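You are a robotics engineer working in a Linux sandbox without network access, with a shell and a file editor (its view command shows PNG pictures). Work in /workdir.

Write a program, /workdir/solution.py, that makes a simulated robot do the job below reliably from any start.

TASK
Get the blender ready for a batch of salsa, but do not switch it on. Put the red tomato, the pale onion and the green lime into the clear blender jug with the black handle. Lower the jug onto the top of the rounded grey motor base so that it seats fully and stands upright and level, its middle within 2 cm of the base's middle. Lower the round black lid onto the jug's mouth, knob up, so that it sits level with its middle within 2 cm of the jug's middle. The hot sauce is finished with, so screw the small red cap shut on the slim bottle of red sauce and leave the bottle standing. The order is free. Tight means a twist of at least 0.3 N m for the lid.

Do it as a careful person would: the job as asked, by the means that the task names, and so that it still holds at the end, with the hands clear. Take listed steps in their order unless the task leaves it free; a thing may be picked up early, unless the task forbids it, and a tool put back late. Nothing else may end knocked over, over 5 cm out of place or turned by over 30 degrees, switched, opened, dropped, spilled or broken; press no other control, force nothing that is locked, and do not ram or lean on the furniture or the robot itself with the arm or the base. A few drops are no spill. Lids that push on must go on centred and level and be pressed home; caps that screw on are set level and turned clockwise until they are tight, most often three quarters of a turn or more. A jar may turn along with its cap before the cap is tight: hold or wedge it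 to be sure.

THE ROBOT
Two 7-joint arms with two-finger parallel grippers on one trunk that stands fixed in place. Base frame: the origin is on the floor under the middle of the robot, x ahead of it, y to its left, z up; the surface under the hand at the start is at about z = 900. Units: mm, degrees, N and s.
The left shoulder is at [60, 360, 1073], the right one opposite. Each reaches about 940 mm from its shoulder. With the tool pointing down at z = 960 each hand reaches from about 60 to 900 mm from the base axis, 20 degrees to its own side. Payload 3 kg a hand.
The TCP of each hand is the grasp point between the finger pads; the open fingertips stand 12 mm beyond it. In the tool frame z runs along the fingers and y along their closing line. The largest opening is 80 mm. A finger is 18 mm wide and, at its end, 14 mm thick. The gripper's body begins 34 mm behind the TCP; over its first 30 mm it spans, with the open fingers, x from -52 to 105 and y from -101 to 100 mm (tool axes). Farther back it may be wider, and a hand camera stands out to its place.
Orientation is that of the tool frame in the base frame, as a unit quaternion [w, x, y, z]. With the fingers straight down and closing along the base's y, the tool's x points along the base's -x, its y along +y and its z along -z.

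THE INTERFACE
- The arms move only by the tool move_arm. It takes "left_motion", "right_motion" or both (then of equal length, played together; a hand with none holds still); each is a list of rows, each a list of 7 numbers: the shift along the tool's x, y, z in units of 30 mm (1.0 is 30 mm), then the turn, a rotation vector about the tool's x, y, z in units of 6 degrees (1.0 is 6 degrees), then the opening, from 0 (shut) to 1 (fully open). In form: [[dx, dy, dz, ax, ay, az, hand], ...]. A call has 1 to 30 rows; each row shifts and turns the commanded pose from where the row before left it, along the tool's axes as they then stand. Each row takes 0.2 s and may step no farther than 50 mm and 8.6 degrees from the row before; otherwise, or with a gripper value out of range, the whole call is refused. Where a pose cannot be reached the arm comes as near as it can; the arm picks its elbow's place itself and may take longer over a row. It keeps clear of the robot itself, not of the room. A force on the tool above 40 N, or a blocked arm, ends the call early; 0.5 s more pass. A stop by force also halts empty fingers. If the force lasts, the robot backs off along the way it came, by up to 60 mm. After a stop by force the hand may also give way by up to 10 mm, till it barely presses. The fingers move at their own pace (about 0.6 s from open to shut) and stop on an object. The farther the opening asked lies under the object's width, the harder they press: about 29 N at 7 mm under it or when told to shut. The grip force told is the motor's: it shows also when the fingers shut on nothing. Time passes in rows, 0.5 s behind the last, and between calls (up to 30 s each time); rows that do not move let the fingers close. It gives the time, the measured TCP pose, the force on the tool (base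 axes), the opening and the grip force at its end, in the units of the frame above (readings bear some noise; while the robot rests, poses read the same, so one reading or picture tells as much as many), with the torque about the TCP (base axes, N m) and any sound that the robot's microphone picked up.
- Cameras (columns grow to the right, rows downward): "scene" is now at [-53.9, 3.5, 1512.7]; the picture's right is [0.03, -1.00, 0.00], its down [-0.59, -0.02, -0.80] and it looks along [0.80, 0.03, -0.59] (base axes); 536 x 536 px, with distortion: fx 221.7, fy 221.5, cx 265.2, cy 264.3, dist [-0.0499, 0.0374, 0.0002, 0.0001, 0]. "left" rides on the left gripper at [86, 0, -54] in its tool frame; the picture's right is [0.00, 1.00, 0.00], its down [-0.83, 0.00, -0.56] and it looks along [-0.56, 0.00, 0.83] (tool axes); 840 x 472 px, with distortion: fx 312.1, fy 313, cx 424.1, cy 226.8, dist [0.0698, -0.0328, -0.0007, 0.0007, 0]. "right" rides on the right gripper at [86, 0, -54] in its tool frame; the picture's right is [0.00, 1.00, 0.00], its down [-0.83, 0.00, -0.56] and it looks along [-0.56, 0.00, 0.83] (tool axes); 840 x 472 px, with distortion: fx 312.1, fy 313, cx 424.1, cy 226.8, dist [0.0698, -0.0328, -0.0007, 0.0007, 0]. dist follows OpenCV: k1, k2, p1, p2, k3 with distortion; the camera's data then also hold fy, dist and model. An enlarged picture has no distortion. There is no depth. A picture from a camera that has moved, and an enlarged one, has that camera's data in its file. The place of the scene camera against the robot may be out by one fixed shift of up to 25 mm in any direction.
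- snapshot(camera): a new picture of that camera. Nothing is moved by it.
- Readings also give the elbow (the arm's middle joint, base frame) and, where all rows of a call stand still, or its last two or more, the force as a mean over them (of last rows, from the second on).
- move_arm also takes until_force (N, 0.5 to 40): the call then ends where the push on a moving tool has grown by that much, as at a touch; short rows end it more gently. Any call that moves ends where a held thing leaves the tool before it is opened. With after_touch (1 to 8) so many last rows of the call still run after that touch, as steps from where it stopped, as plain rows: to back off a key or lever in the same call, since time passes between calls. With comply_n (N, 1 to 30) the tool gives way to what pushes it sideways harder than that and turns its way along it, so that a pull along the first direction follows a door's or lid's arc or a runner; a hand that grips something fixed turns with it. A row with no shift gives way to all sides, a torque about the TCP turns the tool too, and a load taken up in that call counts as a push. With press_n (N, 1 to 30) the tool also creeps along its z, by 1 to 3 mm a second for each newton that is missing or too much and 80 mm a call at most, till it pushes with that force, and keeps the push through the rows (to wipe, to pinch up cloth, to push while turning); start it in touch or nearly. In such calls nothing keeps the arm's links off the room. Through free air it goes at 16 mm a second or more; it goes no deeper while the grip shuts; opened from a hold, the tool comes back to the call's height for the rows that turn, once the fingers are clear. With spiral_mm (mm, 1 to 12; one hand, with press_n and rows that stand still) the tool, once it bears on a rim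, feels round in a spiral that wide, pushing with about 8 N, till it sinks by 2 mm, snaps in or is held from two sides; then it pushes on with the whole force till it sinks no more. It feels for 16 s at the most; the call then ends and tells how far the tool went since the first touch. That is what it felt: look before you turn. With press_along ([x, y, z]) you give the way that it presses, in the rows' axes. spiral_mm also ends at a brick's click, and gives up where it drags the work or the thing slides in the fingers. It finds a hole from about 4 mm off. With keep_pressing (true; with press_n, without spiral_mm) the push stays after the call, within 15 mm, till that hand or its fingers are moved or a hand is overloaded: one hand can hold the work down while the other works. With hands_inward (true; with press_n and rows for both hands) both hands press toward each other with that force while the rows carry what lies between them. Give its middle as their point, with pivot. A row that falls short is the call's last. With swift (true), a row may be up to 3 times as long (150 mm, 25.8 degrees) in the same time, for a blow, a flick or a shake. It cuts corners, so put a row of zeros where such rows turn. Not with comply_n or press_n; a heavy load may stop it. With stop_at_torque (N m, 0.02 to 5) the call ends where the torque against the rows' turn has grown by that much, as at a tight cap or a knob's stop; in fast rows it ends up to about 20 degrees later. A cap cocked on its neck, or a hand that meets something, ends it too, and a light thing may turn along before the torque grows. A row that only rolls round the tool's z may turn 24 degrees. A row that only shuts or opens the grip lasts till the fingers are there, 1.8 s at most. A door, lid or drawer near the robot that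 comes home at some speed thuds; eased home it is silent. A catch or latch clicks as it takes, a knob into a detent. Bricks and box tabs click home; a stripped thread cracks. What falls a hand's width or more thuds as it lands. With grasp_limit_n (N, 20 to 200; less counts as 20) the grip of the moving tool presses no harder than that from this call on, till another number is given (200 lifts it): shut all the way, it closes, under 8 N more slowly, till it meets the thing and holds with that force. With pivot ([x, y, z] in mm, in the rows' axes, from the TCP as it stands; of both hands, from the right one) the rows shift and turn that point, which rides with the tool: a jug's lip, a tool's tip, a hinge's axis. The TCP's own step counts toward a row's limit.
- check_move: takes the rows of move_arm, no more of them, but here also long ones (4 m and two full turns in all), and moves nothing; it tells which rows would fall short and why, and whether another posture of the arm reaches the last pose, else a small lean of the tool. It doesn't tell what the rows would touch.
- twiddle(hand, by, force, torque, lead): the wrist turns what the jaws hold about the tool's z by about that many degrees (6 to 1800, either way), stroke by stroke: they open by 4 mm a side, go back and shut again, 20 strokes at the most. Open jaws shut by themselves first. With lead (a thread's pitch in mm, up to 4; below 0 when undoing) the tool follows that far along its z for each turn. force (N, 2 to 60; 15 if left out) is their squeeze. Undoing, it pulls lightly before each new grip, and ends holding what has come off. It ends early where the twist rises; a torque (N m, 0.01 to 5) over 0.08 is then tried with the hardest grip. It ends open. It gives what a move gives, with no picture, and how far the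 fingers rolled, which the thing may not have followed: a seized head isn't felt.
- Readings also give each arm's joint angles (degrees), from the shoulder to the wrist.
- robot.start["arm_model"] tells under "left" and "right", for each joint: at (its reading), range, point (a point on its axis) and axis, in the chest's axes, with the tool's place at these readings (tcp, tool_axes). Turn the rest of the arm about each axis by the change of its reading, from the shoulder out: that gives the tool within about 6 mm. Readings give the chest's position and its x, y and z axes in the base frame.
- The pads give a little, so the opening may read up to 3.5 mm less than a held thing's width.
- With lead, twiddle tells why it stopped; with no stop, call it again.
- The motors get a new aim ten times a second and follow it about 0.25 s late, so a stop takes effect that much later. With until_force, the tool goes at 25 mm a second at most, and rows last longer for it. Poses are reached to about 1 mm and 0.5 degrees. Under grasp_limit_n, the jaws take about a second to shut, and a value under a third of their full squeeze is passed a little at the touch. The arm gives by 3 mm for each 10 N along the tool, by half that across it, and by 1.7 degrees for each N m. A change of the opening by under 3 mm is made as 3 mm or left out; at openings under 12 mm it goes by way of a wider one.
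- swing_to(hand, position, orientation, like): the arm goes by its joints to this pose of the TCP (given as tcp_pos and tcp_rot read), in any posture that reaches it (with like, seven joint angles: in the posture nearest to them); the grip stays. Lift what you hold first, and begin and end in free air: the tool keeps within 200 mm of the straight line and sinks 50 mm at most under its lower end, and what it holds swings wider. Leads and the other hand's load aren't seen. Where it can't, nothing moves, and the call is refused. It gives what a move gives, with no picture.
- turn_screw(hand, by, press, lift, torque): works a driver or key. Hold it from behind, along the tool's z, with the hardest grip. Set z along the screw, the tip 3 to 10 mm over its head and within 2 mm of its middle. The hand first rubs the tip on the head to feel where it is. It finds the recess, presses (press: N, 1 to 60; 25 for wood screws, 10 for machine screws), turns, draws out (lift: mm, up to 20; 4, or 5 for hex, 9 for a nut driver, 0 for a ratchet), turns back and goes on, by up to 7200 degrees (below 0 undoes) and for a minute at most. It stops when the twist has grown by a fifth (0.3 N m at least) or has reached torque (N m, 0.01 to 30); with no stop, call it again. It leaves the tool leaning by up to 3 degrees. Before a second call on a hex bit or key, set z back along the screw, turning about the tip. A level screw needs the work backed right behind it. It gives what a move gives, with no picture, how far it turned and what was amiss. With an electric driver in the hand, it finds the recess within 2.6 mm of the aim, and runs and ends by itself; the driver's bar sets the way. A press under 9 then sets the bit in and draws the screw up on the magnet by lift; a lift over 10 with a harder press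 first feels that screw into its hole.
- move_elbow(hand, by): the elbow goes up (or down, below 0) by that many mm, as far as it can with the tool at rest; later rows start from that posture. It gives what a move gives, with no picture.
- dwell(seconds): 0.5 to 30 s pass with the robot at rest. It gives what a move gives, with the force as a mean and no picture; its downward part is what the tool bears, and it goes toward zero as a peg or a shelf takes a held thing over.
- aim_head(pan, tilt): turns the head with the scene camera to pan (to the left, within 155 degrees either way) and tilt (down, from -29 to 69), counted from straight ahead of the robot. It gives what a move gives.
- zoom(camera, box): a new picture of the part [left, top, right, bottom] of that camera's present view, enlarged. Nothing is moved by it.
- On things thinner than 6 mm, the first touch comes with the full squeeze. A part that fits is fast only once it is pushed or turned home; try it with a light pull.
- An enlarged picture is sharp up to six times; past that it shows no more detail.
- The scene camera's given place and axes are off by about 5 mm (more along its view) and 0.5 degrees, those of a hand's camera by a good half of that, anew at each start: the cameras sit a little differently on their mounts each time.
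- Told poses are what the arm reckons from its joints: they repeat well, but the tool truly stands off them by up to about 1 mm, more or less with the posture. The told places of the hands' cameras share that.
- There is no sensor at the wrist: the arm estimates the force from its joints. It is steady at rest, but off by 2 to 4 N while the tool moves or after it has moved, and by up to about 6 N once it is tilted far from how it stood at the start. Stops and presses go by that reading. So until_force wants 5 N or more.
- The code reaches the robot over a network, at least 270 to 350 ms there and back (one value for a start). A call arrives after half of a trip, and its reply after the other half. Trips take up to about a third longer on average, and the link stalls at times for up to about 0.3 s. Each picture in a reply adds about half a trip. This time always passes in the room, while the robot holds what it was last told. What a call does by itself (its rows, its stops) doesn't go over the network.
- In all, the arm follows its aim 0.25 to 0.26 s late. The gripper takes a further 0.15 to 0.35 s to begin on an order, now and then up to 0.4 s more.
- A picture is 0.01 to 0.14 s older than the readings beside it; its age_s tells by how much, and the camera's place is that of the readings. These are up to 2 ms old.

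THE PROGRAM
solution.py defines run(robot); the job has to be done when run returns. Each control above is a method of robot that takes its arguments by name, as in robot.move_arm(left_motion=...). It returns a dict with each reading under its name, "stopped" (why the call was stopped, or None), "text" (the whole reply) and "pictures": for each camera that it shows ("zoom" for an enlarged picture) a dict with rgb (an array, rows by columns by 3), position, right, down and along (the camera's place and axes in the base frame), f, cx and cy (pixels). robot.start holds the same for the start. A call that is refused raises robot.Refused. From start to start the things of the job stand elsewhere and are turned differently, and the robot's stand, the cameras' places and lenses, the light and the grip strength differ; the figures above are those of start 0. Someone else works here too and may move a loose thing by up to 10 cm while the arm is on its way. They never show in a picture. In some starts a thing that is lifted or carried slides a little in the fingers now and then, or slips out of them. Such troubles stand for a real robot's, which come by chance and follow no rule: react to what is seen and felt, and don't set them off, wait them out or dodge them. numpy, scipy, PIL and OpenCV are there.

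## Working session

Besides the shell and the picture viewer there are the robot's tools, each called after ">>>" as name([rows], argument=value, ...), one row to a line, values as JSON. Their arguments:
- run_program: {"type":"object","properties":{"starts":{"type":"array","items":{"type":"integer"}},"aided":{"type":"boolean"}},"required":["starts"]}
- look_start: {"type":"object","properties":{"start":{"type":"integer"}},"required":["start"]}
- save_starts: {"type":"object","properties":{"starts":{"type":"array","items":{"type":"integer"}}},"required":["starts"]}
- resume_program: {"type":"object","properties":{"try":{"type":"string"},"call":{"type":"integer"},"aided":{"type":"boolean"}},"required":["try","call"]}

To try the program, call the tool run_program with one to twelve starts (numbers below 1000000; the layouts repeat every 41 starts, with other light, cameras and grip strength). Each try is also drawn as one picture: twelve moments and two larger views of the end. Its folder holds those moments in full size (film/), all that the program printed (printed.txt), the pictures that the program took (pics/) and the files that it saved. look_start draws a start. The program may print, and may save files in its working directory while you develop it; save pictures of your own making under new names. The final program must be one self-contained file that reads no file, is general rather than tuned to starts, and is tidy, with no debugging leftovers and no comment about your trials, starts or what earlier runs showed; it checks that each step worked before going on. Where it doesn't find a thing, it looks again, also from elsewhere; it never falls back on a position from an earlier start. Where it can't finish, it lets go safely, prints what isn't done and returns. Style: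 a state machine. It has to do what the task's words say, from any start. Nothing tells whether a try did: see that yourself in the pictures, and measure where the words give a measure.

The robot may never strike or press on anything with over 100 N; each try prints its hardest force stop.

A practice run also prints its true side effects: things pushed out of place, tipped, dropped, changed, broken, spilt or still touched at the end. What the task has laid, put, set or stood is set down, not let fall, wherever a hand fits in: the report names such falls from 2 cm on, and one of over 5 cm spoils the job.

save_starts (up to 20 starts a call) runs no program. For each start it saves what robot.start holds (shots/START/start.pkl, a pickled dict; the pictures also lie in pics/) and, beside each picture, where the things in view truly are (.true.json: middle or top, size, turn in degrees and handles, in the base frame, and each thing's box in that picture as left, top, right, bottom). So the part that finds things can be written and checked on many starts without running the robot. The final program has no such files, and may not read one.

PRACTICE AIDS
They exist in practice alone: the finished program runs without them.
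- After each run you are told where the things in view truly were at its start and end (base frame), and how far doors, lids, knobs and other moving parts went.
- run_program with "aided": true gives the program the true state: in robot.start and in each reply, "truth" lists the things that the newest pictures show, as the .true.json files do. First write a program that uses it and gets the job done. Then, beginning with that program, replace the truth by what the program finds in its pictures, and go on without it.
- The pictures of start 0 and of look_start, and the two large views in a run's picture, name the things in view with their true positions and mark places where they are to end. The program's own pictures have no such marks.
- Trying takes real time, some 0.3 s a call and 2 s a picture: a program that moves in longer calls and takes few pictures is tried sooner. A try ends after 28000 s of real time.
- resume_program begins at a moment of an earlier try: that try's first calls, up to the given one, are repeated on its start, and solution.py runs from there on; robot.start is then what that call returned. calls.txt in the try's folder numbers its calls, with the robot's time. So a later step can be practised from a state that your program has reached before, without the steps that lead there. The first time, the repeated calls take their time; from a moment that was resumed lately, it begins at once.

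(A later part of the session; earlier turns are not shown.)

```bash
cd /workdir; sed -n 420,604p src/e_job.py; cat src/a_head.py
```

```text
    def check_base(self):
        """Looks from the idle hand. The jug may hide the base's hub, so only one that newly shows beside it counts."""
        hand = OTHER[self.plan.hand]
        views = [self.body.view(hand)]
        find = not self.confirm(views, "base") and self.search_for(views, "base", self.world.place["base"])
        if find and refine([self.overview[hand]], "base", *find, 3)[2] < SCORES["base"][0]:
            self.lost.add("base")
            raise Trouble("the motor base has moved")

    def aim_at_mouth(self):
        """With a fruit over the jug, makes sure that the jug is there: by its rim, or else by the idle hand's view."""
        plan, known = self.plan, self.world.place["jug"]
        place, score = standing_jug(self.body.view(plan.hand), known, 7, True)
        if score > 0.2:
            self.world.place["jug"] = (known + place) / 2
            self.aim(self.world.place["jug"])
        elif not self.confirm([self.body.view(OTHER[plan.hand])], "jug"):
            self.lost.add("jug")
            raise Trouble("the jug is not where it was expected")

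    def aim_at_neck(self):
        plan, world = self.plan, self.world
        place, _, score = refine([self.body.view(plan.hand)], "neck", world.place["bottle"], 0, 7)
        if score < 0.25:
            self.lost.add("bottle")
            raise Trouble("the bottle is not where it was expected")
        world.place["bottle"] = place
        self.aim(place)

    def aim(self, middle):
        """Shifts the end of the plan sideways, so that the held thing comes over this middle."""
        shift = flat(middle - self.plan.foot)
        self.plan.update(end=self.plan.end + shift, foot=self.plan.foot + shift)

    # ---- handling

    def plan_step(self, step):
        world, tactics = self.world, self.tactics
        needs = {"jug": ("jug", "base"), "cap": ("cap", "bottle"), "screw": ("bottle",), "home": ("bottle",)}
        if not all(name in world.place for name in needs.get(step, (step, "jug"))):
            return None
        if step == "home":
            return tactics.back_to(world, "bottle", self.home)
        if step == "screw":
            return (tactics.screwing(world, 4) or tactics.to_work_spot(world)) if "cap" in self.done else None
        if step == "cap" and world.cap_mouth[2] >= 0:
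            return tactics.righting(world)
        if step in FRUITS:
            return tactics.into_jug(world, step)
        return {"jug": tactics.onto_base, "lid": tactics.onto_jug, "cap": tactics.onto_bottle}[step](world)

    def travel(self, hand, q):
        """Moves an arm through free air to a posture; where that fails, by a closer way and in shorter stages."""
        planner = self.tactics.planner(self.world, hand, self.body.posture(OTHER[hand]))
        for margin, stage in (25, 45), (25, 25), (20, 20), (16, 15), (12, 15), (8, 10):
            route = planner.free_path(self.body.posture(hand), q, self.tactics.rest[hand], margin)
            if route is not None:
                with contextlib.suppress(Refusal):
                    return self.body.swing(hand, planner.arm, route, stage)
        raise Trouble(f"no free way for the {hand} arm")

    def rest_hands(self):
        for hand, q in self.tactics.rest.items():
            if np.abs(self.body.posture(hand) - q).max() > 12:
                self.travel(hand, q)
            if self.body.asked[hand] < 80:
                self.body.grip(hand, 80)

    def approach(self, hand, plan, name, opening):
        """Goes in along the fingers, in stages, and aims anew at each by what the hand's camera sees."""
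        planned, way = plan.place, norm(plan.place - plan.before)
        self.body.grip(hand, opening)
        for distance in (way / 3, 0):
            self.sight(hand, name, 14)
            plan["place"] = self.world.place[name] + plan.offset
            if norm(plan.place - planned) > 14:
                raise Trouble(f"the {name} has moved")
            self.backs[hand] = opening, way - distance
            if self.body.move(hand, (plan.place - distance * plan.axes[:, 2], plan.axes), 5, touch=9):
                if norm(self.body.pose(hand)[0] - plan.place) > 4:
                    raise Trouble(f"the hand met something on its way to the {name}")
        self.sight(hand, name, 14, 0.6)
        if "path" in plan:
            plan.path[0] = plan.place + LIFT * UP

    def back_off(self, hand):
        """Opens the fingers and draws them back along themselves."""
        opening, distance = self.backs.pop(hand)
        self.body.grip(hand, opening)
        place, axes = self.body.pose(hand)
        self.body.move(hand, (place - distance * axes[:, 2], axes), 10, within=25)

    def feel_for_tomato(self):
        """Shuts a little farther each time till the tomato is just held: asked for more, the jaws would crush it."""
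        hand, body = self.plan.hand, self.body
        while body.asked[hand] > 56:
            first = body.read(hand, "grip_force")
            body.grip(hand, body.asked[hand])
            force = (first + body.read(hand, "grip_force")) / 2
            if 2.4 < force < 7:
                return
            opening = body.asked[hand] - (1 if force < 1.2 else 0.6)
            body.grip(hand, opening + 5)
            body.grip(hand, opening)

    def let_go(self):
        """Opens the hand and draws it clear. The thing is taken to be where it was left, till it has been seen."""
        plan, world = self.plan, self.world
        place = self.body.pose(plan.hand)[0]
        at_start, at_end = norm(place - plan.place), norm(place - plan.end)
        if at_end < min(at_start, 80):
            sunk = SEATS[plan.name][0] if plan.name in SEATS and plan.goal != "counter" else 0
            world.place[plan.name], world.yaw[plan.name] = plan.foot - sunk * UP, world.yaw[plan.name] + plan.turn
            if "end_lean" in plan:
                mouth = plan.end_axes @ plan.axes.T @ world.cap_mouth
                world.cap_mouth = np.sign(mouth[2]) * UP if abs(mouth[2]) > 0.7 else unit(flat(mouth))
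        self.lost.add(plan.name)
        if plan.name == "cap" and world.place["cap"][2] > COUNTER + 50:
            self.stow("cap")
        self.in_hand, self.backs[plan.hand] = None, (GRIPS[plan.name][0], 60 if min(at_start, at_end) < 100 else 0)
        self.back_off(plan.hand)

    def holding(self):
        hand, (least, most) = self.plan.hand, HOLDS[self.plan.name][2:]
        return least < self.body.read(hand, "opening") < most and self.body.read(hand, "grip_force") > 0.6

    def check_hold(self):
        if not self.holding():
            raise Trouble(f"the {self.plan.name} is not in the hand")

    def corrected(self, pose):
        """The pose that puts the held thing where this planned pose would, given how it now sits in the fingers."""
        (place, axes), (tilt, foot) = pose, self.in_hand
        return place + axes @ (-self.plan.offset @ self.plan.axes - tilt @ foot), axes @ tilt

    def above_end(self):
        """How much higher the held thing is than the plan would have it at its end."""
        return self.body.pose(self.plan.hand)[0][2] - self.corrected((self.plan.end, self.plan.end_axes))[0][2]

    def bring(self, pose, pace, touch=None):
        """Moves the held thing to a planned pose, going on after a slide in the fingers; tells of a touch."""
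        hand = self.plan.hand
        for _ in range(6):
            try:
                touched = self.body.move(hand, self.corrected(pose), pace, touch)
            except Slip:
                self.body.grip(hand, self.body.asked[hand])
                self.check_hold()
                self.see_hold()
            else:
                self.check_hold()
                return touched
        raise Trouble(f"the {self.plan.name} keeps slipping")

    def see_hold(self):
        """Sees how a thing now hangs in the fingers, where that matters for setting it down."""
        plan = self.plan
        place, axes = self.body.pose(plan.hand)
        foot = place + axes @ self.in_hand[1]
        if plan.name == "jug":
            offset = spin(UP, bearing(axes[:, 1]) - bearing(plan.axes[:, 1])) @ plan.offset
            foot, axis, score = hanging_jug(self.body.view(plan.hand), place - flat(offset), offset[2], foot)
            tilt = Rotation.align_vectors([UP @ plan.axes], [axis @ axes])[0]
            if score > 0.35 and np.degrees(tilt.magnitude()) < 30:
                self.in_hand = tilt.as_matrix(), (foot - place) @ axes
        elif plan.name not in FRUITS and "end_lean" not in plan:
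            shape = {"bottle": "cap on" if "cap" in self.done else "neck"}.get(plan.name, plan.name)
            drop, score = slide_in_fingers(self.body.view(plan.hand), shape, foot)
            if score > 0.45 and drop > 4.5:
                self.in_hand = np.eye(3), (foot - drop * UP - place) @ axes
                if drop > 8 and len(self.trail) == 1:
                    raise Trouble(f"the {plan.name} has slid to the tips of the fingers")

    def steady(self, pose):
        """Makes up for any sag or slide of the held thing at a planned pose; tells whether there was one."""
        self.see_hold()
        askew = steps(self.body.pose(self.plan.hand), self.corrected(pose), 3.5, 1.5) > 1
        if askew:
            self.bring(pose, 8)
        return askew


def run(robot):
    Job(robot).run()
"""Gets a blender ready for salsa and shuts the hot sauce. Units: mm, degrees, N."""
import contextlib
import copy
import itertools
from collections import Counter

import cv2
import numpy as np
from scipy.sparse.csgraph import dijkstra
from scipy.spatial.transform import Rotation

HANDS = ("left", "right")
OTHER = {"left": "right", "right": "left"}
FRUITS = ("onion", "lime", "tomato")
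COUNTER = 900.0
UP = np.array([0.0, 0.0, 1.0])


class Trouble(Exception):
    """A step did not go as meant; the state machine looks again and retries."""


class Refusal(Trouble):
    """The robot refused a call, and nothing moved."""


class Slip(Trouble):
    """A held thing shifted in the fingers or left them."""


# ---------------------------------------------------------------- geometry

def spin(axis, degrees):
    """Rotation matrices about one axis, for any array of angles."""
    x, y, z = axis
    k = np.array([[0, -z, y], [z, 0, -x], [-y, x, 0]], float)
    t = np.radians(np.asarray(degrees, float))[..., None, None]
    return np.eye(3) + np.sin(t) * k + (1 - np.cos(t)) * (k @ k)


def tool_axes(yaw, pitch=0.0, roll=0.0):
    """Fingers down, tipped by pitch towards the heading yaw, then rolled about themselves.

    With roll 0 the hand camera is on the low side, with roll 180 on the high side."""
    return spin(UP, yaw) @ spin((0, -1, 0), pitch) @ np.diag([-1.0, 1, -1]) @ spin(UP, roll)


def heading(degrees):
    t = np.radians(np.asarray(degrees, float))
    return np.stack([np.cos(t), np.sin(t), 0 * t], -1)


def bearing(v):
    return np.degrees(np.arctan2(v[..., 1], v[..., 0]))


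def wrap(degrees):
    return (degrees + 180) % 360 - 180


def norm(v):
    return np.linalg.norm(v, axis=-1)


def unit(v):
    return v / (norm(v)[..., None] + 1e-9)


def flat(v):
    return np.asarray(v, float) * (1, 1, 0)


def apply(rot, v):
    return (rot @ np.asarray(v, float)[..., None])[..., 0]


def rotvec(rot):
    return Rotation.from_matrix(rot).as_rotvec()


def grid(*axes):
    return np.stack(np.meshgrid(*axes, indexing="ij"), -1).reshape(-1, len(axes)).astype(float)


def span(reach, step):
    return np.arange(-round(reach / step), round(reach / step) + 1) * step
```

```bash
cd /workdir; cat src/b_vision.py
```

```text
# ---------------------------------------------------------------- vision

class View:
    """A picture, its camera, and colour maps on which outlines are scored."""

    def __init__(self, picture, shift=(0, 0, 0), cast=None):
        self.axes = np.array([picture["right"], picture["down"], picture["along"]], float)
        self.origin = np.array(picture["position"], float) + np.array(shift, float) @ self.axes
        self.f = np.array([picture["f"], picture.get("fy", picture["f"])], float)
        self.centre = np.array([picture["cx"], picture["cy"]], float)
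        self.dist = picture.get("dist")
        self.log = np.log(picture["rgb"].astype(np.float32) + 12)
        self.size = np.array(self.log.shape[1::-1])
        self.cast = self._colour_cast() if cast is None else cast
        self._maps = {}

    def _colour_cast(self):
        pixels = self.log[::4, ::4].reshape(-1, 3)
        chroma = pixels - pixels.mean(1, keepdims=True)
        return np.median(chroma[np.argsort(norm(chroma))[:len(chroma) // 2]], 0)

    def project(self, points):
        """Pixels of points; those behind the camera or far aside land off the picture."""
        local = (np.asarray(points) - self.origin) @ self.axes.T
        depth = np.maximum(local[..., 2], 1e-3)
        x, y = np.clip(local[..., 0] / depth, -1.7, 1.7), np.clip(local[..., 1] / depth, -1.7, 1.7)
        if self.dist is not None:
            k1, k2, p1, p2, _ = self.dist
            r2 = np.minimum(x * x + y * y, 2.9)
            k = 1 + k1 * r2 + k2 * r2 * r2
            x, y = (x * k + 2 * p1 * x * y + p2 * (r2 + 2 * x * x),
                    y * k + p1 * (r2 + 2 * y * y) + 2 * p2 * x * y)
        return np.stack([x, y], -1) * self.f + self.centre

    def shows(self, points, margin=2):
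        pixels = self.project(points)
        return ((pixels > margin) & (pixels < self.size - 1 - margin)).all(-1)

    def pixel_size(self, point):
        return max((np.asarray(point) - self.origin) @ self.axes[2], 30) / self.f[0]

    def map(self, colour, blur):
        """How much of a colour each pixel has, scaled so that a good edge is a step of one."""
        key = colour, round(np.log(max(blur, 0.7)) * 3)
        if key not in self._maps:
            r, g, b = cv2.split((self.log - self.cast).astype(np.float32))
            red, yellow, light = r - g, (r + g) / 2 - b, (r + g + b) / 3
            if colour == "red":
                image = np.clip(red - 0.5 * np.maximum(g - b - 0.1, 0), 0, 1.1) / 0.35
            elif colour == "green":
                image = np.clip(g - b - 2 * np.maximum(red, 0), 0, 1.2) / 0.4
            elif colour == "pale":
                image = np.maximum(yellow - 2 * np.maximum(yellow - 0.55, 0)
                                   - 2 * np.maximum(red - 0.25, 0) - 2 * np.maximum(-red, 0), -0.05) / 0.13
            elif colour == "tint":
                image = ((g + b) / 2 - r) / 0.008
            else:
                image = light / {"dark": -0.25, "light": 0.25}[colour]
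            self._maps[key] = cv2.GaussianBlur(image, (0, 0), np.exp(key[1] / 3))
        return self._maps[key]

    def sample(self, image, points):
        """The image at an N x M array of points; NaN where they are off the picture."""
        pixels = self.project(points).astype(np.float32)
        return cv2.remap(image, pixels[..., 0], pixels[..., 1], cv2.INTER_LINEAR,
                         borderMode=cv2.BORDER_CONSTANT, borderValue=float("nan"))

    def contrast(self, colour, points, outward, shifts, width):
        """For each shift of an outline: how well its inside stands out (-1 to 1), and the share in view."""
        size = self.pixel_size(points.mean(0) + shifts.mean(0))
        width = max(width, 1.3 * size)
        image = self.map(colour, 0.45 * width / size)
        moved = points + shifts[:, None]
        step = self.sample(image, moved - width * outward) - self.sample(image, moved + width * outward)
        return np.nan_to_num(0.75 * np.tanh(step) + 0.25 * np.tanh(step / 4)).mean(1), np.isfinite(step).mean(1)

    def alignment(self, curves, blur):
        """For closed curves (N x M points): how well edges of either sign run along each, and its share in view."""
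        if ("edges", blur) not in self._maps:
            gy, gx = np.gradient(cv2.GaussianBlur(self.log.mean(2), (0, 0), 1))
            doubled = np.dstack([gy * gy - gx * gx, -2 * gx * gy]) / (gx * gx + gy * gy + 1.6e-5)[..., None]
            self._maps["edges", blur] = cv2.GaussianBlur(doubled, (0, 0), blur)
        pixels = self.project(curves)
        x, y = np.moveaxis(unit(np.roll(pixels, -1, 1) - np.roll(pixels, 1, 1)), -1, 0)
        edges = self.sample(self._maps["edges", blur], curves)
        along = edges[..., 0] * (x * x - y * y) + edges[..., 1] * 2 * x * y
        return np.nan_to_num(along).mean(1), np.isfinite(along).mean(1)

    def drain(self, hull):
        """Takes the colour out of the silhouette of a known thing, so that it passes for no other."""
        if self.shows(hull.mean(0), -60):
            mask = cv2.fillConvexPoly(np.zeros(self.log.shape[:2], np.uint8),
                                      cv2.convexHull(self.project(hull).round().astype(np.int32)), 1) > 0
            self.log[mask] = self.log[mask].mean(1, keepdims=True) + self.cast
            self._maps = {}

    def outline(self, hull, count):
        """Evenly spaced points on the silhouette of a convex cloud, and their outward directions."""
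        look = unit(hull.mean(0) - self.origin)
        across = unit(np.cross(look, (0.01, 0.02, 1)))
        plane = np.array([across, np.cross(look, across)])
        rays = hull - self.origin
        image = (rays @ plane.T) / np.maximum(rays @ look, 1)[:, None]
        ring = cv2.convexHull((image * 1000).astype(np.float32), returnPoints=False).ravel()
        ring = np.append(ring, ring[0])
        length = np.append(0, np.cumsum(norm(np.diff(image[ring], axis=0))))
        at = np.linspace(0, length[-1], count, endpoint=False)
        points = np.stack([np.interp(at, length, column) for column in hull[ring].T], -1)
        outward = unit(np.cross(np.roll(points, -1, 0) - np.roll(points, 1, 0), points - self.origin))
        return points, outward * np.sign((outward * (points - points.mean(0))).sum())


def turned(*rings):
    """Points on a body of revolution, from (radius, height) pairs."""
    circle = heading(np.arange(0, 360, 7.5))
    return np.vstack([circle * r + UP * h for r, h in rings])


def egg(a, b, c, height, boxy=1.0):
    t = np.radians(np.linspace(-85, 85, 15))
    rings = zip(np.cos(t) ** boxy, np.sign(t) * np.abs(np.sin(t)) ** boxy)
    return turned(*rings) * (a, b, c) + UP * height


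def rod(a, b, radius):
    ball = egg(radius, radius, radius, 0)[::5]
    return np.vstack([ball + a, ball + b])


# Each thing as convex parts about its foot, x along its yaw: (colour, weight, points).
SHAPES = {
    "tomato": [("red", 1, egg(32.5, 32.5, 24.5, 25, 0.85))],
    "onion": [("pale", 1, egg(36.5, 36.5, 32, 32))],
    "lime": [("green", 1, egg(28.5, 24, 23, 23))],
    "lid": [("dark", 1, turned((61, 0), (73, 12), (73, 23), (25, 38)))],
    "jug": [("dark", 0.65, turned((51, 0), (51, 25))),
            ("dark", 0.35, rod((108, 0, 95), (108, 0, 170), 8.5))],
    "base": [("dark", 1, turned((15, 150)))],
    "bottle": [("red", 0.5, turned((21, 4), (21, 90))), ("red", 0.5, turned((13.6, 163), (13.6, 167.5)))],
    "bottle side": [("red", 0.35, turned((13.6, 163), (13.3, 186.5))), ("red", 0.65, turned((21.8, 4), (21.8, 90)))],
    "neck": [("red", 1, turned((13.6, 163), (13.6, 167.5)))],
    "cap": [("red", 1, turned((13.3, 0), (13.3, 16), (12, 18)))],
    "cap top": [("red", 1, turned((13.3, 0), (13.3, 16), (12, 18)))],
    "cap lying": [("red", 1, turned((13.3, -9), (13.3, 9)) @ spin((0, 1, 0), 90) + 13.5 * UP)],
    "cap on": [("red", 1, turned((13.6, 163), (13.3, 186.5), (12, 188.5)))],
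}
# Circles that show as thin edges on the clear jug, as (radius, height): its rim; the blade's hub and the collar.
JUG_RIM, JUG_BOTTOM = (69.5, 205), [(28.5, 28), (51, 31)]
RED_HULLS = {"tomato": egg(36, 36, 28, 25), "bottle": turned((26, 0), (26, 120), (17, 170))}


def match(views, name, place, yaw, shifts, width, count=40, parts=2):
    """Score of a shape at place + each shift, as a mean over the views that show it."""
    total, weight = np.zeros(len(shifts)), np.zeros(len(shifts))
    for view in views:
        for colour, share, cloud in SHAPES[name][:parts]:
            hull = place + cloud @ spin(UP, yaw).T
            if view.shows(hull.mean(0) + shifts[::max(1, len(shifts) // 9)], -60).any():
                points, outward = view.outline(hull, count)
                used = points[:, 2] > place[2] + (3 if name in ("cap top", "cap lying") else -3)
                score, seen = view.contrast(colour, points[used], outward[used], shifts, width)
                total += share * score
                weight += share * seen
    return total / np.maximum(weight, max(0.7, 0.6 * len(views)))


def refine(views, name, place, yaw, reach):
    """Best place and yaw of a thing within reach of a guess, and the score there."""
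    step, score, first = max(reach / 6, 1.5), 0.0, True
    while reach > 0.6:
        if name in ("jug", "lime", "cap lying"):
            half = (180 if name == "jug" else 90) if first else 8
            yaws = yaw + span(half, 6 if first else 2)
            scores = [match(views, name, place, y, np.zeros((1, 3)), max(step, 3))[0] for y in yaws]
            yaw = yaws[np.argmax(scores)]
        shifts = grid(span(reach, step), span(reach, step), [0])
        scores = match(views, name, place, yaw, shifts, np.clip(step, 1.2, 5), 64)
        place, score = place + shifts[scores.argmax()], scores.max()
        reach, step, first = min(1.5 * step, 0.6 * reach), step / 3, False
    return place, wrap(yaw), score


def slide_in_fingers(view, name, foot):
    """How far a held thing hangs lower than believed, and the score there."""
    drops = np.arange(-3, 18 if name in ("lid", "cap") else 27, 0.5)
    scores = match([view], name, foot, 0, -drops[:, None] * UP, 2, 64)
    return drops[scores.argmax()], scores.max()


def mouth_of_cap(view, middle, axis, believed):
    """Which way along its axis the cap's mouth faces: that end is a darker red within than round its rim."""
    near = axis * np.sign((view.origin - middle) @ axis)
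    end = middle + 9 * near
    if unit(view.origin - end) @ near < 0.5:
        return axis if axis @ believed >= 0 else -axis
    circle = Rotation.align_vectors([near], [UP])[0].apply(heading(np.arange(0, 360, 10)))
    red = np.log(np.maximum(np.exp(view.log[..., 0]) - np.exp(view.log[..., 1]), 0) + 5)
    rings = view.sample(red, end + np.arange(3, 15.1, 0.5)[:, None, None] * circle)
    hollow = np.median(rings[-9:].max(0)) - np.median(rings[:10])
    return near if hollow > 0.21 - 0.09 * (near @ believed) else -near


def lie_of_cap(view, place, mouth, reach):
    """Foot of the loose cap, the way its mouth faces, and the score. A new lie has to fit clearly better."""
    foot, _, score = refine([view], "cap top", place, 0, reach)
    side_foot, yaw, _ = refine([view], "cap lying", place, bearing(mouth), reach)
    side_foot, yaw, side_score = refine([view], "cap lying", side_foot, yaw, 4)
    if side_score > max(score + 0.08, 0.55) if mouth[2] else score < max(side_score + 0.08, 0.55):
        return side_foot, mouth_of_cap(view, side_foot + 13.5 * UP, heading(yaw), mouth), side_score
    return foot, mouth_of_cap(view, foot + 9 * UP, -UP, mouth), score


def search(views, name, tiles, allowed):
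    """Best match of a thing over square tiles of 80 mm, among the allowed places."""
    shifts = grid(span(40, 5), span(40, 5), [0])
    found = []
    for tile in tiles:
        scores = np.where(allowed(tile + shifts), match(views, name, tile, 0, shifts, 5, 24, 1), -1)
        found.append((scores.max(), tile + shifts[scores.argmax()]))
    found.sort(key=lambda item: -item[0])
    fits = [refine(views, name, place, 0.0, 9) for score, place in found[:6] if score > 0]
    return max(fits, key=lambda fit: fit[2], default=(None, 0.0, 0.0))


def circle_match(view, circles, feet, ups, blur):
    """Score of some of the jug's circles, at each of many feet and directions of its axis."""
    tilts = Rotation.from_rotvec(np.cross(UP, ups)).as_matrix()
    total, seen = np.sum([view.alignment(feet[:, None] + turned(c) @ tilts.swapaxes(1, 2), blur) for c in circles], 0)
    return total / np.maximum(seen, 0.55 * len(circles))


def standing_jug(view, foot, reach, filled):
    """Best foot of the upright jug near a guess, and the score there, from close by."""
    for reach, step, blur in (reach, 1, 2), (1.2, 0.3, 1):
        shifts = grid(span(reach, step), span(reach, step), [0])
        tint, seen = view.contrast("tint", foot + turned(JUG_RIM), turned((1, 0)), shifts, 1.8)
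        edges = circle_match(view, [JUG_RIM] if filled else [JUG_RIM, *JUG_BOTTOM], foot + shifts, UP[None], blur)
        scores = edges + (0.5 if filled else 0.2) * (tint / np.maximum(seen, 0.55) - edges)
        foot = foot + shifts[scores.argmax()]
    return foot, scores.max()


def hanging_jug(view, middle, drop, last_foot):
    """Foot and axis of the jug in the fingers, and the score. As taken, it hung from middle down by drop."""
    def fit(circles, feet, middles, blur):
        scores = circle_match(view, circles, feet, unit(middles - feet), blur)
        return feet[scores.argmax()], np.broadcast_to(middles, feet.shape)[scores.argmax()], scores.max()

    fits = []
    for feet in (middle - drop * UP + grid(span(54, 2), span(54, 2), (-2, -14)), last_foot + grid(span(8, 1), span(8, 1), [0])):
        foot = fit(JUG_BOTTOM, feet, middle, 2)[0]
        ray = foot + JUG_BOTTOM[0][1] * UP - view.origin
        tries = grid(span(4, 2), span(4, 2), middle[2] - drop - foot[2] + np.arange(-32, 8, 0.7))
        foot, top, _ = fit([JUG_RIM, *JUG_BOTTOM], foot + tries[:, 2:] * ray / ray[2], middle + flat(tries), 2)
        fits.append(fit([JUG_RIM, *JUG_BOTTOM], foot + grid(*[span(2, 0.5)] * 3), top, 1))
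    foot, top, score = max(fits, key=lambda item: item[2])
    return foot, unit(top - foot), score


def fruit_in_jug(view, name, foot):
    """Score of the best place for a fruit inside the jug."""
    shifts = grid(span(48, 4), span(48, 4), [0])
    return max(match([view], name, foot + height * UP, 0, shifts[norm(shifts) < 48], 4).max() for height in (30, 55, 80, 105))


def camera_shift(view, tcp, axes, opening):
    """How far a hand camera truly sits from its told place, from the edges of the finger pads."""
    points, outward = [], []
    for side, t in itertools.product((-1, 1), np.linspace(0.1, 0.85, 10)):
        y = side * (opening / 2 + 9.25)
        points += [(9.2, y, -4.4 + 15 * t), (9.2 - 17 * t, y, -4.4)]
        outward += [(0, side, 0)] * 2
    points, outward = tcp + np.array(points) @ axes.T, np.array(outward) @ axes.T
    best = np.zeros(3)
    for reach, step, width in (9, 1, 1.0), (1.5, 0.3, 0.6), (0.4, 0.1, 0.5):
        shifts = best + grid(*[span(reach, step)] * 3) * (1, 1, 2)
        moved = points - (shifts @ view.axes)[:, None]
        image = view.map("light", 1.8 * width)
        steps = view.sample(image, moved + width * outward) - view.sample(image, moved - width * outward)
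        scores = np.nan_to_num(np.tanh(steps / 4)).mean(1)
        best = shifts[scores.argmax()]
    return best, scores.max()


# Edges of the furniture in the room's frame: two ends, and the way to the darker side. The frame's origin
# is under the front right corner of the work counter, x towards the wall and y to the left.
ROOM_EDGES = (((0, 10, 900), (0, 590, 900), (-1, 0, 0)), ((0, -84, 900), (0, -400, 900), (-1, 0, 0)),
              ((10, 0, 900), (550, 0, 900), (0, -1, 0)), ((10, -74, 900), (550, -74, 900), (0, 1, 0)),
              ((115, 606, 1186), (400, 606, 1186), (0, -1, 0)), ((108, 620, 1186), (108, 900, 1186), (-1, 0, 0)))


def find_room(views):
    """The room frame's origin and yaw, and the score, from the straight edges of the furniture."""
    plan = grid(np.arange(100, 1100, 3), np.arange(-800, 800, 3), [COUNTER]).reshape(334, -1, 3)
    votes = np.zeros(90)
    for view in views:
        gx, gy = np.gradient(cv2.GaussianBlur(view.sample(view.map("light", 1), plan), (0, 0), 1.5))
        good = np.isfinite(gx + gy)
        angles = np.round(np.degrees(np.arctan2(gy[good], gx[good]))).astype(int) % 90
        votes += np.bincount(angles, np.clip(np.hypot(gx, gy)[good] - 0.05, 0, 0.3), 90)
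    square = np.argmax(votes + np.roll(votes, 1) + np.roll(votes, -1))
    points = np.vstack([np.linspace(a, b, 14) for a, b, _ in ROOM_EDGES])
    darker = np.repeat([edge[2] for edge in ROOM_EDGES], 14, 0)

    def fit(yaw, shifts, width):
        rot = spin(UP, yaw).T
        scores = sum(v.contrast("light", points @ rot, darker @ rot, shifts, width)[0] for v in views)
        return scores.max() / len(views), yaw, shifts[scores.argmax()]

    wide = grid(np.arange(50, 750, 10), np.arange(-700, 700, 10), [0])
    best = max((fit(yaw, wide, 10) for yaw in (square - 90, square)), key=lambda item: item[0])
    for reach, step, turn in (15, 3, 0.6), (4, 1, 0.2):
        shifts = best[2] + grid(span(reach, step), span(reach, step), [0])
        best = max((fit(best[1] + d, shifts, 4) for d in span(5 * turn, turn)), key=lambda item: item[0])
    return best[2], best[1], best[0]
```

```bash
cd /workdir; cat src/d_plan.py
```

```text
# ---------------------------------------------------------------- planning

APPROACH, LIFT, HOVER = 90, 22, 24
CAMERA_PLACE = np.array([86.0, 0, -54])
CAMERA_AXES = np.array([(0, 1, 0), (-0.8266, 0, -0.5628), (-0.5628, 0, 0.8266)])

# For each thing: opening on the way in, the leans of the tool that suit it, the best lean, the cost per degree off it.
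GRIPS = {
    "tomato": (80, (-30, -15, 0, 15, 30, 45), 0, 0.3), "lime": (76, (-30, -15, 0, 15, 30, 45), 15, 0.1),
    "onion": (80, (-30, 0, 15, 30, 40, 50), 40, 0.6), "lid": (78, (-20, 0, 12, 25, 35, 43, 50), 12, 0.3),
    "cap": (52, (-25, -12, 0, 12, 25, 40), 0, 0.4), "bottle": (56, (-33, -24, -12, 0), -12, 0.15),
    "jug": (40, (-20, -10, 0, 10, 20, 30, 38, 45), 0, 0.8),
}


class Batch(dict):
    """Equally long arrays that describe candidate motions, one row each."""

    __getattr__ = dict.__getitem__

    def take(self, index):
        return Batch({key: value[index] for key, value in self.items()})

    def best(self, count, rng=None):
        """The cheapest possible rows; with rng, a varied choice among the cheap ones."""
        cost = self.cost if rng is None else self.cost + rng.exponential(12, len(self.cost))
        order = np.argsort(cost)[:count]
        return self.take(order[np.isfinite(cost[order])])

    def times(self, count):
        return self.take(np.repeat(np.arange(len(self.cost)), count))


def penalty(value, least, enough, weight):
    return np.where(value < least, np.inf, weight * np.maximum(enough - value, 0))


def between(start, end, count):
    """Poses along the straight line and the shortest turn from one pose to another."""
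    turn = rotvec(end[1] @ np.swapaxes(start[1], -1, -2))
    return [(start[0] + t * (end[0] - start[0]), Rotation.from_rotvec(t * turn).as_matrix() @ start[1])
            for t in np.arange(1, count + 1) / count]


def steps(start, end, shift, turn):
    angle = np.degrees(norm(rotvec(end[1] @ np.swapaxes(start[1], -1, -2))))
    return int(np.ceil(max(np.max(norm(end[0] - start[0])) / shift, np.max(angle) / turn, 1)))


def grasps(name, yaw_of_thing):
    """Ways to take a thing: tool axes, the TCP's offset from the thing's foot, and a cost."""
    _, leans, best_lean, weight = GRIPS[name]
    yaw, lean, side = grid(np.arange(0, 360, 10), leans, (-1, 1) if name == "jug" else (0,)).T
    axes, tilt = tool_axes(yaw, lean, 180), np.radians(np.abs(lean))
    tip = 12 * np.cos(tilt) + 9 * np.sin(tilt)
    cost = weight * np.abs(lean - best_lean)
    short, height = 0 * yaw, 0 * yaw
    if name == "jug":
        height += JUG_HEIGHT - 27 + 0.33 * np.abs(lean)
        pinch = 66.5 * side[:, None] * axes[:, :, 1]
        cost += penalty(np.abs(wrap(bearing(pinch) - yaw_of_thing)), 35, 60, 0.3)
        cost += penalty(np.abs(wrap(bearing(pinch + axes @ CAMERA_PLACE) - yaw_of_thing)), 22, 40, 0.6)
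    elif name == "onion":
        height, short = height + 32, np.maximum(5, 46 * np.cos(tilt) - 32)
    elif name == "lime":
        height += 23
        cost += 0.5 * np.maximum(np.abs(wrap(2 * (yaw - yaw_of_thing))) / 2 - 15, 0)
    else:
        height += {"tomato": 21, "lid": 26.5 + tip, "cap": 3.5 + tip, "bottle": 162}[name]
        short += 2 * (name == "tomato")
    offset = height[:, None] * UP - short[:, None] * axes[:, :, 2] + 66.5 * side[:, None] * axes[:, :, 1]
    return Batch(axes=axes, offset=offset, lean=lean, cost=cost)


def rolling_grasps(mouth):
    """Ways to take a cap that is not upright, with a lean to end in that rolls it over, or at a cost only moves it."""
    yaw, lean, end_lean = grid(bearing(mouth) + np.arange(0, 360, 15), *[(-25, 0, 25, 50)] * 2).T
    axes = tool_axes(yaw, lean, 180)
    gain = mouth[2] - apply(tool_axes(yaw, end_lean, 180), mouth @ axes)[:, 2]
    cost = np.where(lean == end_lean, 120, penalty(gain, 0.7, 0.9, 100))
    batch = Batch(axes=axes, offset=np.tile(18.5 * UP, (len(yaw), 1)), lean=lean, end_lean=end_lean, cost=cost)
    return batch.take(np.isfinite(cost) & (np.abs(axes[:, :, 1] @ mouth) < 0.1))


def load_in_tool(name, yaw_of_thing, axes, offset):
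    """The balls of a held thing, in the tool frame of each grasp."""
    balls = np.array(LOADS[name], float)
    centres = (balls[:, :3] @ spin(UP, yaw_of_thing).T - offset[:, None]) @ axes
    return np.concatenate([centres, np.broadcast_to(balls[:, 3:], centres.shape[:2] + (1,))], -1)


def held(name):
    return (name, "handle") if name == "jug" else (name,)


class Planner:
    """Tries many candidate motions of one arm on the model and keeps the best."""

    def __init__(self, world, arm, other_arm, other_posture, rng):
        self.world, self.arm, self.rng = world, arm, rng
        q = other_posture[None]
        place, axes = other_arm.pose(q)
        gripper = np.array([(0, y, z, r) for y in (-72, -24, 24, 72) for z, r in ((-55, 28), (-100, 32))]
                           + [(0, -30, -10, 22), (0, 30, -10, 22), (-41, 0, -64, 18), (91, 0, -66, 27), (0, 0, -150, 48)], float)
        gripper[:, :3] = place + gripper[:, :3] @ axes[0].T
        self.others = np.vstack([np.c_[other_arm.link_balls(q)[0], other_arm.radius + 10], gripper])
        self.extra_rings = []

    def tool_gap(self, place, axes, opening, skip=(), load=None):
        balls = np.broadcast_to(hand_balls(opening), (len(place),) + hand_balls(opening).shape)
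        if load is not None:
            balls = np.concatenate([balls, load], 1)
        centres = place[:, None] + balls[..., :3] @ axes.swapaxes(1, 2)
        return self.world.clearance(centres, balls[..., 3], self.world.rings(skip), self.others)

    def arm_gap(self, q, skip=()):
        rings = self.world.rings(skip) + self.extra_rings
        return self.world.clearance(self.arm.link_balls(q), self.arm.radius, rings, self.others)

    def posture_cost(self, q, miss, skip=()):
        return (penalty(-miss, -3, -3, 0) + penalty(self.arm.slack(q), 4, 18, 1.5)
                + penalty(self.arm_gap(q, skip), 0, 30, 0.8))

    def with_postures(self, batch, place, axes, tries, skip=()):
        """The batch with several postures for the pose of each row."""
        batch = batch.times(tries)
        if len(batch.cost):
            q, miss = self.arm.postures(np.repeat(place, tries, 0), np.repeat(axes, tries, 0), self.rng)
            odd = 0.08 * np.abs(q[:, 2]) + 0.04 * np.abs(q[:, 4])
            batch.update(q=q, cost=batch.cost + self.posture_cost(q, miss, skip) + odd)
        return batch

    def trace(self, q, poses, opening, skip=(), load=None):
        """Follows straight moves through the poses; gives the last postures and the worst cost on the way."""
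        q, worst = q.copy(), np.zeros(len(q))
        least = np.minimum(self.tool_gap(*poses[0], opening, skip, load) - 0.5, 3)
        for start, end in zip(poses, poses[1:]):
            for place, axes in between(start, end, steps(start, end, 35, 12)):
                live = np.flatnonzero(np.isfinite(worst))
                if len(live):
                    q[live], miss = self.arm.follow(q[live], place[live], axes[live], 3)
                    gap = self.tool_gap(place[live], axes[live], opening, skip, None if load is None else load[live])
                    cost = self.posture_cost(q[live], miss, skip) + penalty(gap, least[live], 22, 1.5)
                    worst[live] = np.maximum(worst[live], cost)
        return q, worst

    def approaches(self, batch, opening, skip, tries=3, distance=APPROACH, count=400):
        """Of poses to arrive at along the tool's axis, those that can be done; q_before is where that begins."""
        batch = batch.take(norm(batch.place - 207 * batch.axes[:, :, 2] - self.arm.shoulder) < 800)
        if len(batch.cost):
            batch["cost"] = batch.cost + penalty(self.tool_gap(batch.place, batch.axes, opening, skip), 3, 15, 1)
            batch = batch.best(count)
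        batch = self.with_postures(batch, batch.place, batch.axes, tries, skip).best(count, self.rng)
        if len(batch.cost):
            before = batch.place - distance * batch.axes[:, :, 2]
            q, cost = self.trace(batch.q, [(batch.place, batch.axes), (before, batch.axes)], opening, skip)
            batch.update(before=before, q_before=q, cost=batch.cost + cost)
        return batch.best(count)

    def carries(self, name, batch, goals, count=240):
        """Paths for a thing, from grasps (q, place, axes, offset, lean) to goals for its foot (foot, cost)."""
        opening, skip = GRIPS[name][0], held(name)
        batch = Batch(batch, load=load_in_tool(name, self.world.yaw[name], batch.axes, batch.offset))
        batch = batch.times(max(12, 1500 // len(batch.cost)))
        size = len(batch.cost)
        goal = goals.take(self.rng.integers(len(goals.cost), size=size))
        turn = bearing(goal.foot - self.arm.shoulder) - bearing(batch.place - self.arm.shoulder)
        turn = np.clip(turn * self.rng.random(size) + self.rng.normal(0, 40, size), -150, 150)
        twist = spin(UP, turn)
        end_axes, end = twist @ batch.axes, goal.foot + apply(twist, batch.offset)
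        end_yaw = bearing(-np.cross(UP, end_axes[:, :, 1]))
        if "end_lean" in batch:
            end_axes = tool_axes(end_yaw, batch.end_lean, 180)
        elif "lean" in goals:
            end_axes = tool_axes(end_yaw, goal.lean, 180)
            end = goal.foot + apply(end_axes @ batch.axes.swapaxes(1, 2), batch.offset - 27 * UP) + 27 * UP
        gap = self.tool_gap(end, end_axes, opening, skip)
        cost = batch.cost + goal.cost + 0.05 * np.abs(turn) + penalty(gap, 3, 10, 1.5)
        if name == "jug":
            handle = goal.foot + 106 * heading(self.world.yaw[name] + turn)
            for other in {"bottle", "cap"} & set(self.world.place):
                cost += penalty(norm(flat(handle - self.world.place[other])), 0, 170, 0.15)
        batch.update(end=end, end_axes=end_axes, foot=goal.foot, turn=turn, cost=cost)
        batch = batch.best(size)
        if len(batch.cost):
            q, miss = self.arm.follow(batch.q, batch.end + HOVER * UP, batch.end_axes, 14)
            batch["cost"] = batch.cost + self.posture_cost(q, miss, skip)
            batch = batch.best(count // 6, self.rng)
        if len(batch.cost):
            batch = self._route(batch.times(count // len(batch.cost)), name)
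        return batch

    def _route(self, batch, name):
        opening, skip, size = GRIPS[name][0], held(name), len(batch.cost)
        lifted, hover = batch.place + LIFT * UP, batch.end + HOVER * UP
        rise = self.rng.choice([0, 0, 25, 50, 90, 150, 220], size)
        level = np.maximum(lifted[:, 2], hover[:, 2]) + rise
        corners = []
        for point in (lifted, hover):
            back = self.rng.choice([0, 0, 50, 110, 190], size)[:, None] * unit(flat(self.arm.shoulder - point))
            corners.append(flat(point) + back + level[:, None] * UP)
        corners[1][:, 2] -= self.rng.choice([0, 1], size) * rise * (hover[:, 2] > lifted[:, 2] + 100)
        path = np.stack([lifted, *corners, hover], 1)
        poses = [(path[:, i], batch.axes if i < 2 else batch.end_axes) for i in range(4)]
        q, _ = self.arm.follow(batch.q, lifted, batch.axes, 3)
        q, carrying = self.trace(q, poses, opening, skip, batch.load)
        away = batch.end - 60 * batch.end_axes[:, :, 2]
        q_away, leaving = self.trace(q, [(p, batch.end_axes) for p in (hover, batch.end, away)], opening, skip)
        length = norm(np.diff(path, axis=1)).sum(1)
        batch.update(path=path, q_end=q, cost=batch.cost + carrying + 0.3 * leaving + 0.02 * length + 0.05 * rise)
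        return batch.best(5)

    def fetches(self, name):
        toppled = name == "cap" and self.world.cap_mouth[2] >= 0
        batch = rolling_grasps(self.world.cap_mouth) if toppled else grasps(name, self.world.yaw[name])
        batch["place"] = self.world.place[name] + batch.offset
        return self.approaches(batch, GRIPS[name][0], (name,))

    def transfer(self, name, goals):
        """The best ways, if any, to take a thing from where it is to one of the goals."""
        batch = self.fetches(name)
        if name == "cap" and goals.foot[0, 2] > COUNTER:
            batch = batch.take(batch.lean <= 0)  # at a greater lean the cap hides the neck from the camera
        if len(batch.cost):
            batch = self.carries(name, batch.best(125, self.rng), goals)
        return batch

    def stations(self, foot):
        """Postures with the fingers straight down on the cap of a bottle that stands at foot."""
        yaw = np.arange(0, 360, 20.0)
        offset = np.tile(CAP_SEAT * UP, (len(yaw), 1))
        batch = Batch(axes=tool_axes(yaw), offset=offset, place=foot + offset, cost=0 * yaw)
        gap = self.tool_gap(batch.place, batch.axes, 44, ("bottle", "cap"))
        batch["cost"] = batch.cost + penalty(gap.min(), 6, 20, 1.5)
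        batch = self.approaches(batch, GRIPS["cap"][0], ("bottle", "cap"), 2, 45)
        if len(batch.cost):
            batch["cost"] = batch.cost + 0.05 * np.abs(batch.q[:, 6] - (self.arm.low[6] + self.arm.high[6]) / 2)
        return batch.best(3, self.rng)

    def holds(self, foot):
        """Ways to hold the standing bottle from the side, under a hand that turns above it."""
        yaw, lean = grid(bearing(foot - self.arm.shoulder) + span(100, 10), (60, 64)).T
        offset = 87 * UP - 5 * heading(yaw)
        batch = Batch(axes=tool_axes(yaw, lean), offset=offset, place=foot + offset, cost=0 * yaw)
        self.extra_rings = [(foot[0], foot[1], 0, 105, foot[2] + 218, foot[2] + 330, -np.inf)]
        batch = self.approaches(batch, 72, ("bottle", "cap"), tries=6)
        self.extra_rings = []
        return batch

    def free_path(self, q_from, q_to, q_rest, margin):
        """Postures to pass through from one posture to another, a margin clear of all; None if none is found."""
        nodes = [q_from[None], q_to[None], q_rest[None]]
        for q in (q_from, q_to):
            place, axes = self.arm.pose(q[None])
            rise, back = grid((0, 80, 180, 320), (0, 120, 260)).T
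            place = place + rise[:, None] * UP + back[:, None] * unit(flat(self.arm.shoulder - place))
            nodes.append(self.arm.follow(np.tile(q, (len(place), 1)), place, axes, 12)[0][1:])
        nodes = np.vstack(nodes)
        mixed = nodes[self.rng.integers(len(nodes), size=(2, 60))].mean(0) + self.rng.normal(0, 15, (60, 7))
        nodes = np.vstack([nodes, np.clip(mixed, self.arm.low + 5, self.arm.high - 5)])
        gaps = self.body_gap(nodes)
        keep = (gaps > margin + 3) | (np.arange(len(nodes)) < 2)
        nodes, gaps = nodes[keep], gaps[keep]
        length = norm((nodes[:, None] - nodes) * (1, 1, 1, 1, 0.6, 0.6, 0.3)) + 15
        checked = set()
        for _ in range(300):
            previous = dijkstra(length, indices=1, return_predecessors=True)[1]
            if previous[0] < 0:
                break
            route = [0]
            while route[-1] != 1:
                route.append(previous[route[-1]])
            for a, b in zip(route, route[1:]):
                if (a, b) not in checked:
                    line = np.linspace(nodes[a], nodes[b], int(length[a, b] / 3))
                    from_ends = norm(self.arm.pose(line)[0][:, None] - self.arm.pose(line[[0, -1]])[0])
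                    wanted = np.minimum((gaps[[a, b]] - 3 + 0.15 * from_ends).min(1), margin)
                    if (self.body_gap(line) < wanted).any():
                        length[a, b] = length[b, a] = 0
                        break
                    checked.add((a, b))
            else:
                return nodes[route]
        return None

    def body_gap(self, q):
        return np.minimum(self.tool_gap(*self.arm.pose(q), 80), self.arm_gap(q))

    def viewpoint(self, target, eyes, q_now):
        """A posture and pose from which the hand camera, at one of the eyes, looks at the target; or None."""
        eye = np.repeat(eyes, 12, 0)
        along = unit(target - eye)
        right = unit(np.cross(along, heading(np.tile(np.arange(0, 360, 30), len(eyes)))))
        camera = np.stack([right, np.cross(along, right), along], 1)
        axes = camera.swapaxes(1, 2) @ CAMERA_AXES
        place = eye - axes @ CAMERA_PLACE
        cost = penalty(self.tool_gap(place, axes, 80), 25, 45, 1) + 25 * (1 + axes[:, 2, 2])
        batch = Batch(place=place, axes=axes, cost=cost).best(150)
        batch = self.with_postures(batch, batch.place, batch.axes, 2).best(300)
        if len(batch.cost):
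            batch["cost"] = batch.cost + 0.1 * norm((batch.q - q_now) * (1, 1, 1, 1, 0.6, 0.6, 0.3))
            return batch.best(1).take(0)
        return None


def goal_at(foot):
    return Batch(foot=np.array([foot]), cost=np.zeros(1))


def cost_of(plan):
    return np.inf if plan is None else plan.cost


def radius_of(name):
    return max(ring[2] for ring in RINGS[name])


def spread(spots, cost, count):
    """The cheapest spots that are not close to one another."""
    chosen = []
    for i in np.argsort(cost):
        if len(chosen) < count and all(norm(spots[i] - spots[j]) > 50 for j in chosen):
            chosen.append(i)
    return spots[chosen]


class Tactics:
    """Chooses which hand does a step and how. A plan is one row of a batch, with its hand, thing and goal."""

    def __init__(self, start):
        self.arms = {hand: Arm(start, hand) for hand in HANDS}
        self.rng = np.random.default_rng(0)
        self.rest = {}

    def aim_rest(self, target):
        """Resting postures, out of each other's way, from which both hand cameras overlook the target."""
        for hand, side in zip(HANDS, (1, -1)):
            place = np.array([[310, 330 * side, 1400.0]])
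            axes = tool_axes(0.6 * bearing(target - place), -5)
            self.rest[hand] = self.arms[hand].follow(np.array([[0, -25, 0, 100, 0, 105, 0.0]]), place, axes, 25)[0][0]

    def planner(self, world, hand, other_posture=None):
        other_posture = self.rest[OTHER[hand]] if other_posture is None else other_posture
        return Planner(world, self.arms[hand], self.arms[OTHER[hand]], other_posture, self.rng)

    def direct(self, world, name, goals, goal):
        plans = [(hand, self.planner(world, hand).transfer(name, goals)) for hand in HANDS]
        plans = [Batch(batch.take(0), hand=hand, name=name, goal=goal) for hand, batch in plans if len(batch.cost)]
        return min(plans, key=lambda plan: plan.cost, default=None)

    def to_best_spot(self, world, name, spots, costs):
        costs = np.array(costs, float)
        goals = Batch(foot=spots, cost=costs).best(6)
        return self.direct(world, name, goals, "counter") if len(goals.cost) else None

    def transfer(self, world, name, goals, goal):
        """A plan to the goal; where that is out of reach or tight, one to a spot from which it is easier."""
        plan = self.direct(world, name, goals, goal)
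        if cost_of(plan) > 75:
            spots, gap = world.free_spots(name, radius_of(name))
            spots = spread(spots, 0.1 * norm(flat(spots) - (500, 0, 0)) + np.maximum(60 - gap, 0), 6)
            onward = [self.direct(world.supposing(name, spot), name, goals, goal) for spot in spots]
            relay = self.to_best_spot(world, name, spots, [cost_of(step) + 25 for step in onward])
            if cost_of(relay) < cost_of(plan):
                return relay
        return plan

    def fetch_cost(self, world, name):
        return min(np.min(self.planner(world, hand).fetches(name).cost, initial=np.inf) for hand in HANDS)

    def onto_base(self, world):
        """A plan to put the jug on the base; or first, to move a thing that the jug would shut in there."""
        top = world.place["base"] + BASE_HEIGHT * UP
        later = world.supposing("jug", top)
        for name in ("lid",) + FRUITS:
            if name in world.place and self.fetch_cost(later, name) > max(60, self.fetch_cost(world, name) + 25):
                spots, gap = world.free_spots(name, radius_of(name))
                spots = spread(spots, np.maximum(40 - gap, 0) - 0.1 * norm(flat(spots - top)), 6)
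                costs = [self.fetch_cost(later.supposing(name, spot), name) for spot in spots]
                plan = self.to_best_spot(world, name, spots, np.where(np.array(costs) < 45, costs, np.inf))
                if plan is not None:
                    return plan
        return self.transfer(world, "jug", goal_at(top), "base")

    def onto_jug(self, world):
        return self.transfer(world, "lid", goal_at(world.place["jug"] + JUG_HEIGHT * UP), "jug")

    def into_jug(self, world, name):
        lean, height = grid((0, 15, 30, 45, 55), (-14, -6, 2, 10, 18)).T
        foot = world.place["jug"] + (JUG_HEIGHT - 27 + height)[:, None] * UP
        return self.transfer(world, name, Batch(foot=foot, lean=lean, cost=0.8 * height + 0.1 * lean), "jug")

    def screwing(self, world, tries=1):
        """A plan for one hand to hold the bottle where it stands and the other to turn the cap, or None."""
        plans, foot = [], world.place["bottle"]
        for hand in HANDS * tries:
            turns = self.planner(world, OTHER[hand]).stations(foot)
            for turn in map(turns.take, range(len(turns.cost))):
                hold = self.planner(world, hand, turn.q).holds(foot)
                if len(hold.cost):
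                    plans.append(Batch(hold.take(0), hand=hand, name="bottle", goal="held", turn=turn,
                                       cost=turn.cost + hold.cost[0]))
                    break
        return min(plans, key=lambda plan: plan.cost, default=None)

    def righting(self, world):
        """A plan to roll the toppled cap a quarter turn and set it down again, where it has room."""
        spots, gap = world.free_spots("cap", 70)
        cost = 0.5 * np.maximum(80 - gap, 0) + 0.05 * norm(spots - world.place["cap"])
        chosen = spread(spots, cost, 6)
        return self.to_best_spot(world, "cap", chosen, 3 * np.arange(len(chosen)))

    def to_work_spot(self, world):
        """A plan to bring the bottle to another place, where both hands can work on it; or None."""
        spots, gap = world.free_spots("bottle", radius_of("bottle"))
        apart = norm(flat(spots - world.place.get("cap", UP)))
        cost = np.maximum(100 - gap, 0) + np.maximum(150 - apart, 0) + 0.06 * norm(flat(spots) - (500, -50, 0))
        spots = spread(spots, cost, 14)
        there = [self.screwing(world.supposing("bottle", spot)) for spot in spots]
        move = self.to_best_spot(world, "bottle", spots, [cost_of(plan) for plan in there])
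        return move if move and norm(move.foot - world.place["bottle"]) > 40 else None

    def onto_bottle(self, world):
        """A plan to set the cap on the bottle, or first to move the bottle. Its total counts all the work on the sauce."""
        def capping(world, transfer):
            return transfer(world, "cap", goal_at(world.place["bottle"] + NECK_HEIGHT * UP), "bottle")

        plans, here = [], self.screwing(world, 2)
        plan = here and capping(world, self.transfer)
        if plan:
            plans.append(Batch(plan, total=here.cost + plan.cost))
        move = (not plans or plans[0].total > 100) and self.to_work_spot(world)
        if move:
            onward = capping(world.supposing("bottle", move.foot), self.direct)
            plans.append(Batch(move, total=move.cost + min(cost_of(onward), 150) + 50))
        return min(plans, key=lambda plan: plan.total, default=None)

    def sauce_goes_first(self, world):
        """Whether the sauce is easier to shut now than once the jug stands on the base."""
        now, later = (self.onto_bottle(state) for state in (world, world.with_blender_ready()))
        return now is not None and (later is None or now.total + 5 < later.total)

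    def back_to(self, world, name, home):
        shifts = grid(span(20, 10), span(20, 10), [0])
        shifts = shifts[world.on_counter(home + shifts, radius_of(name)) | (norm(shifts) == 0)]
        return self.direct(world, name, Batch(foot=home + shifts, cost=0.5 * norm(shifts)), "home")
```

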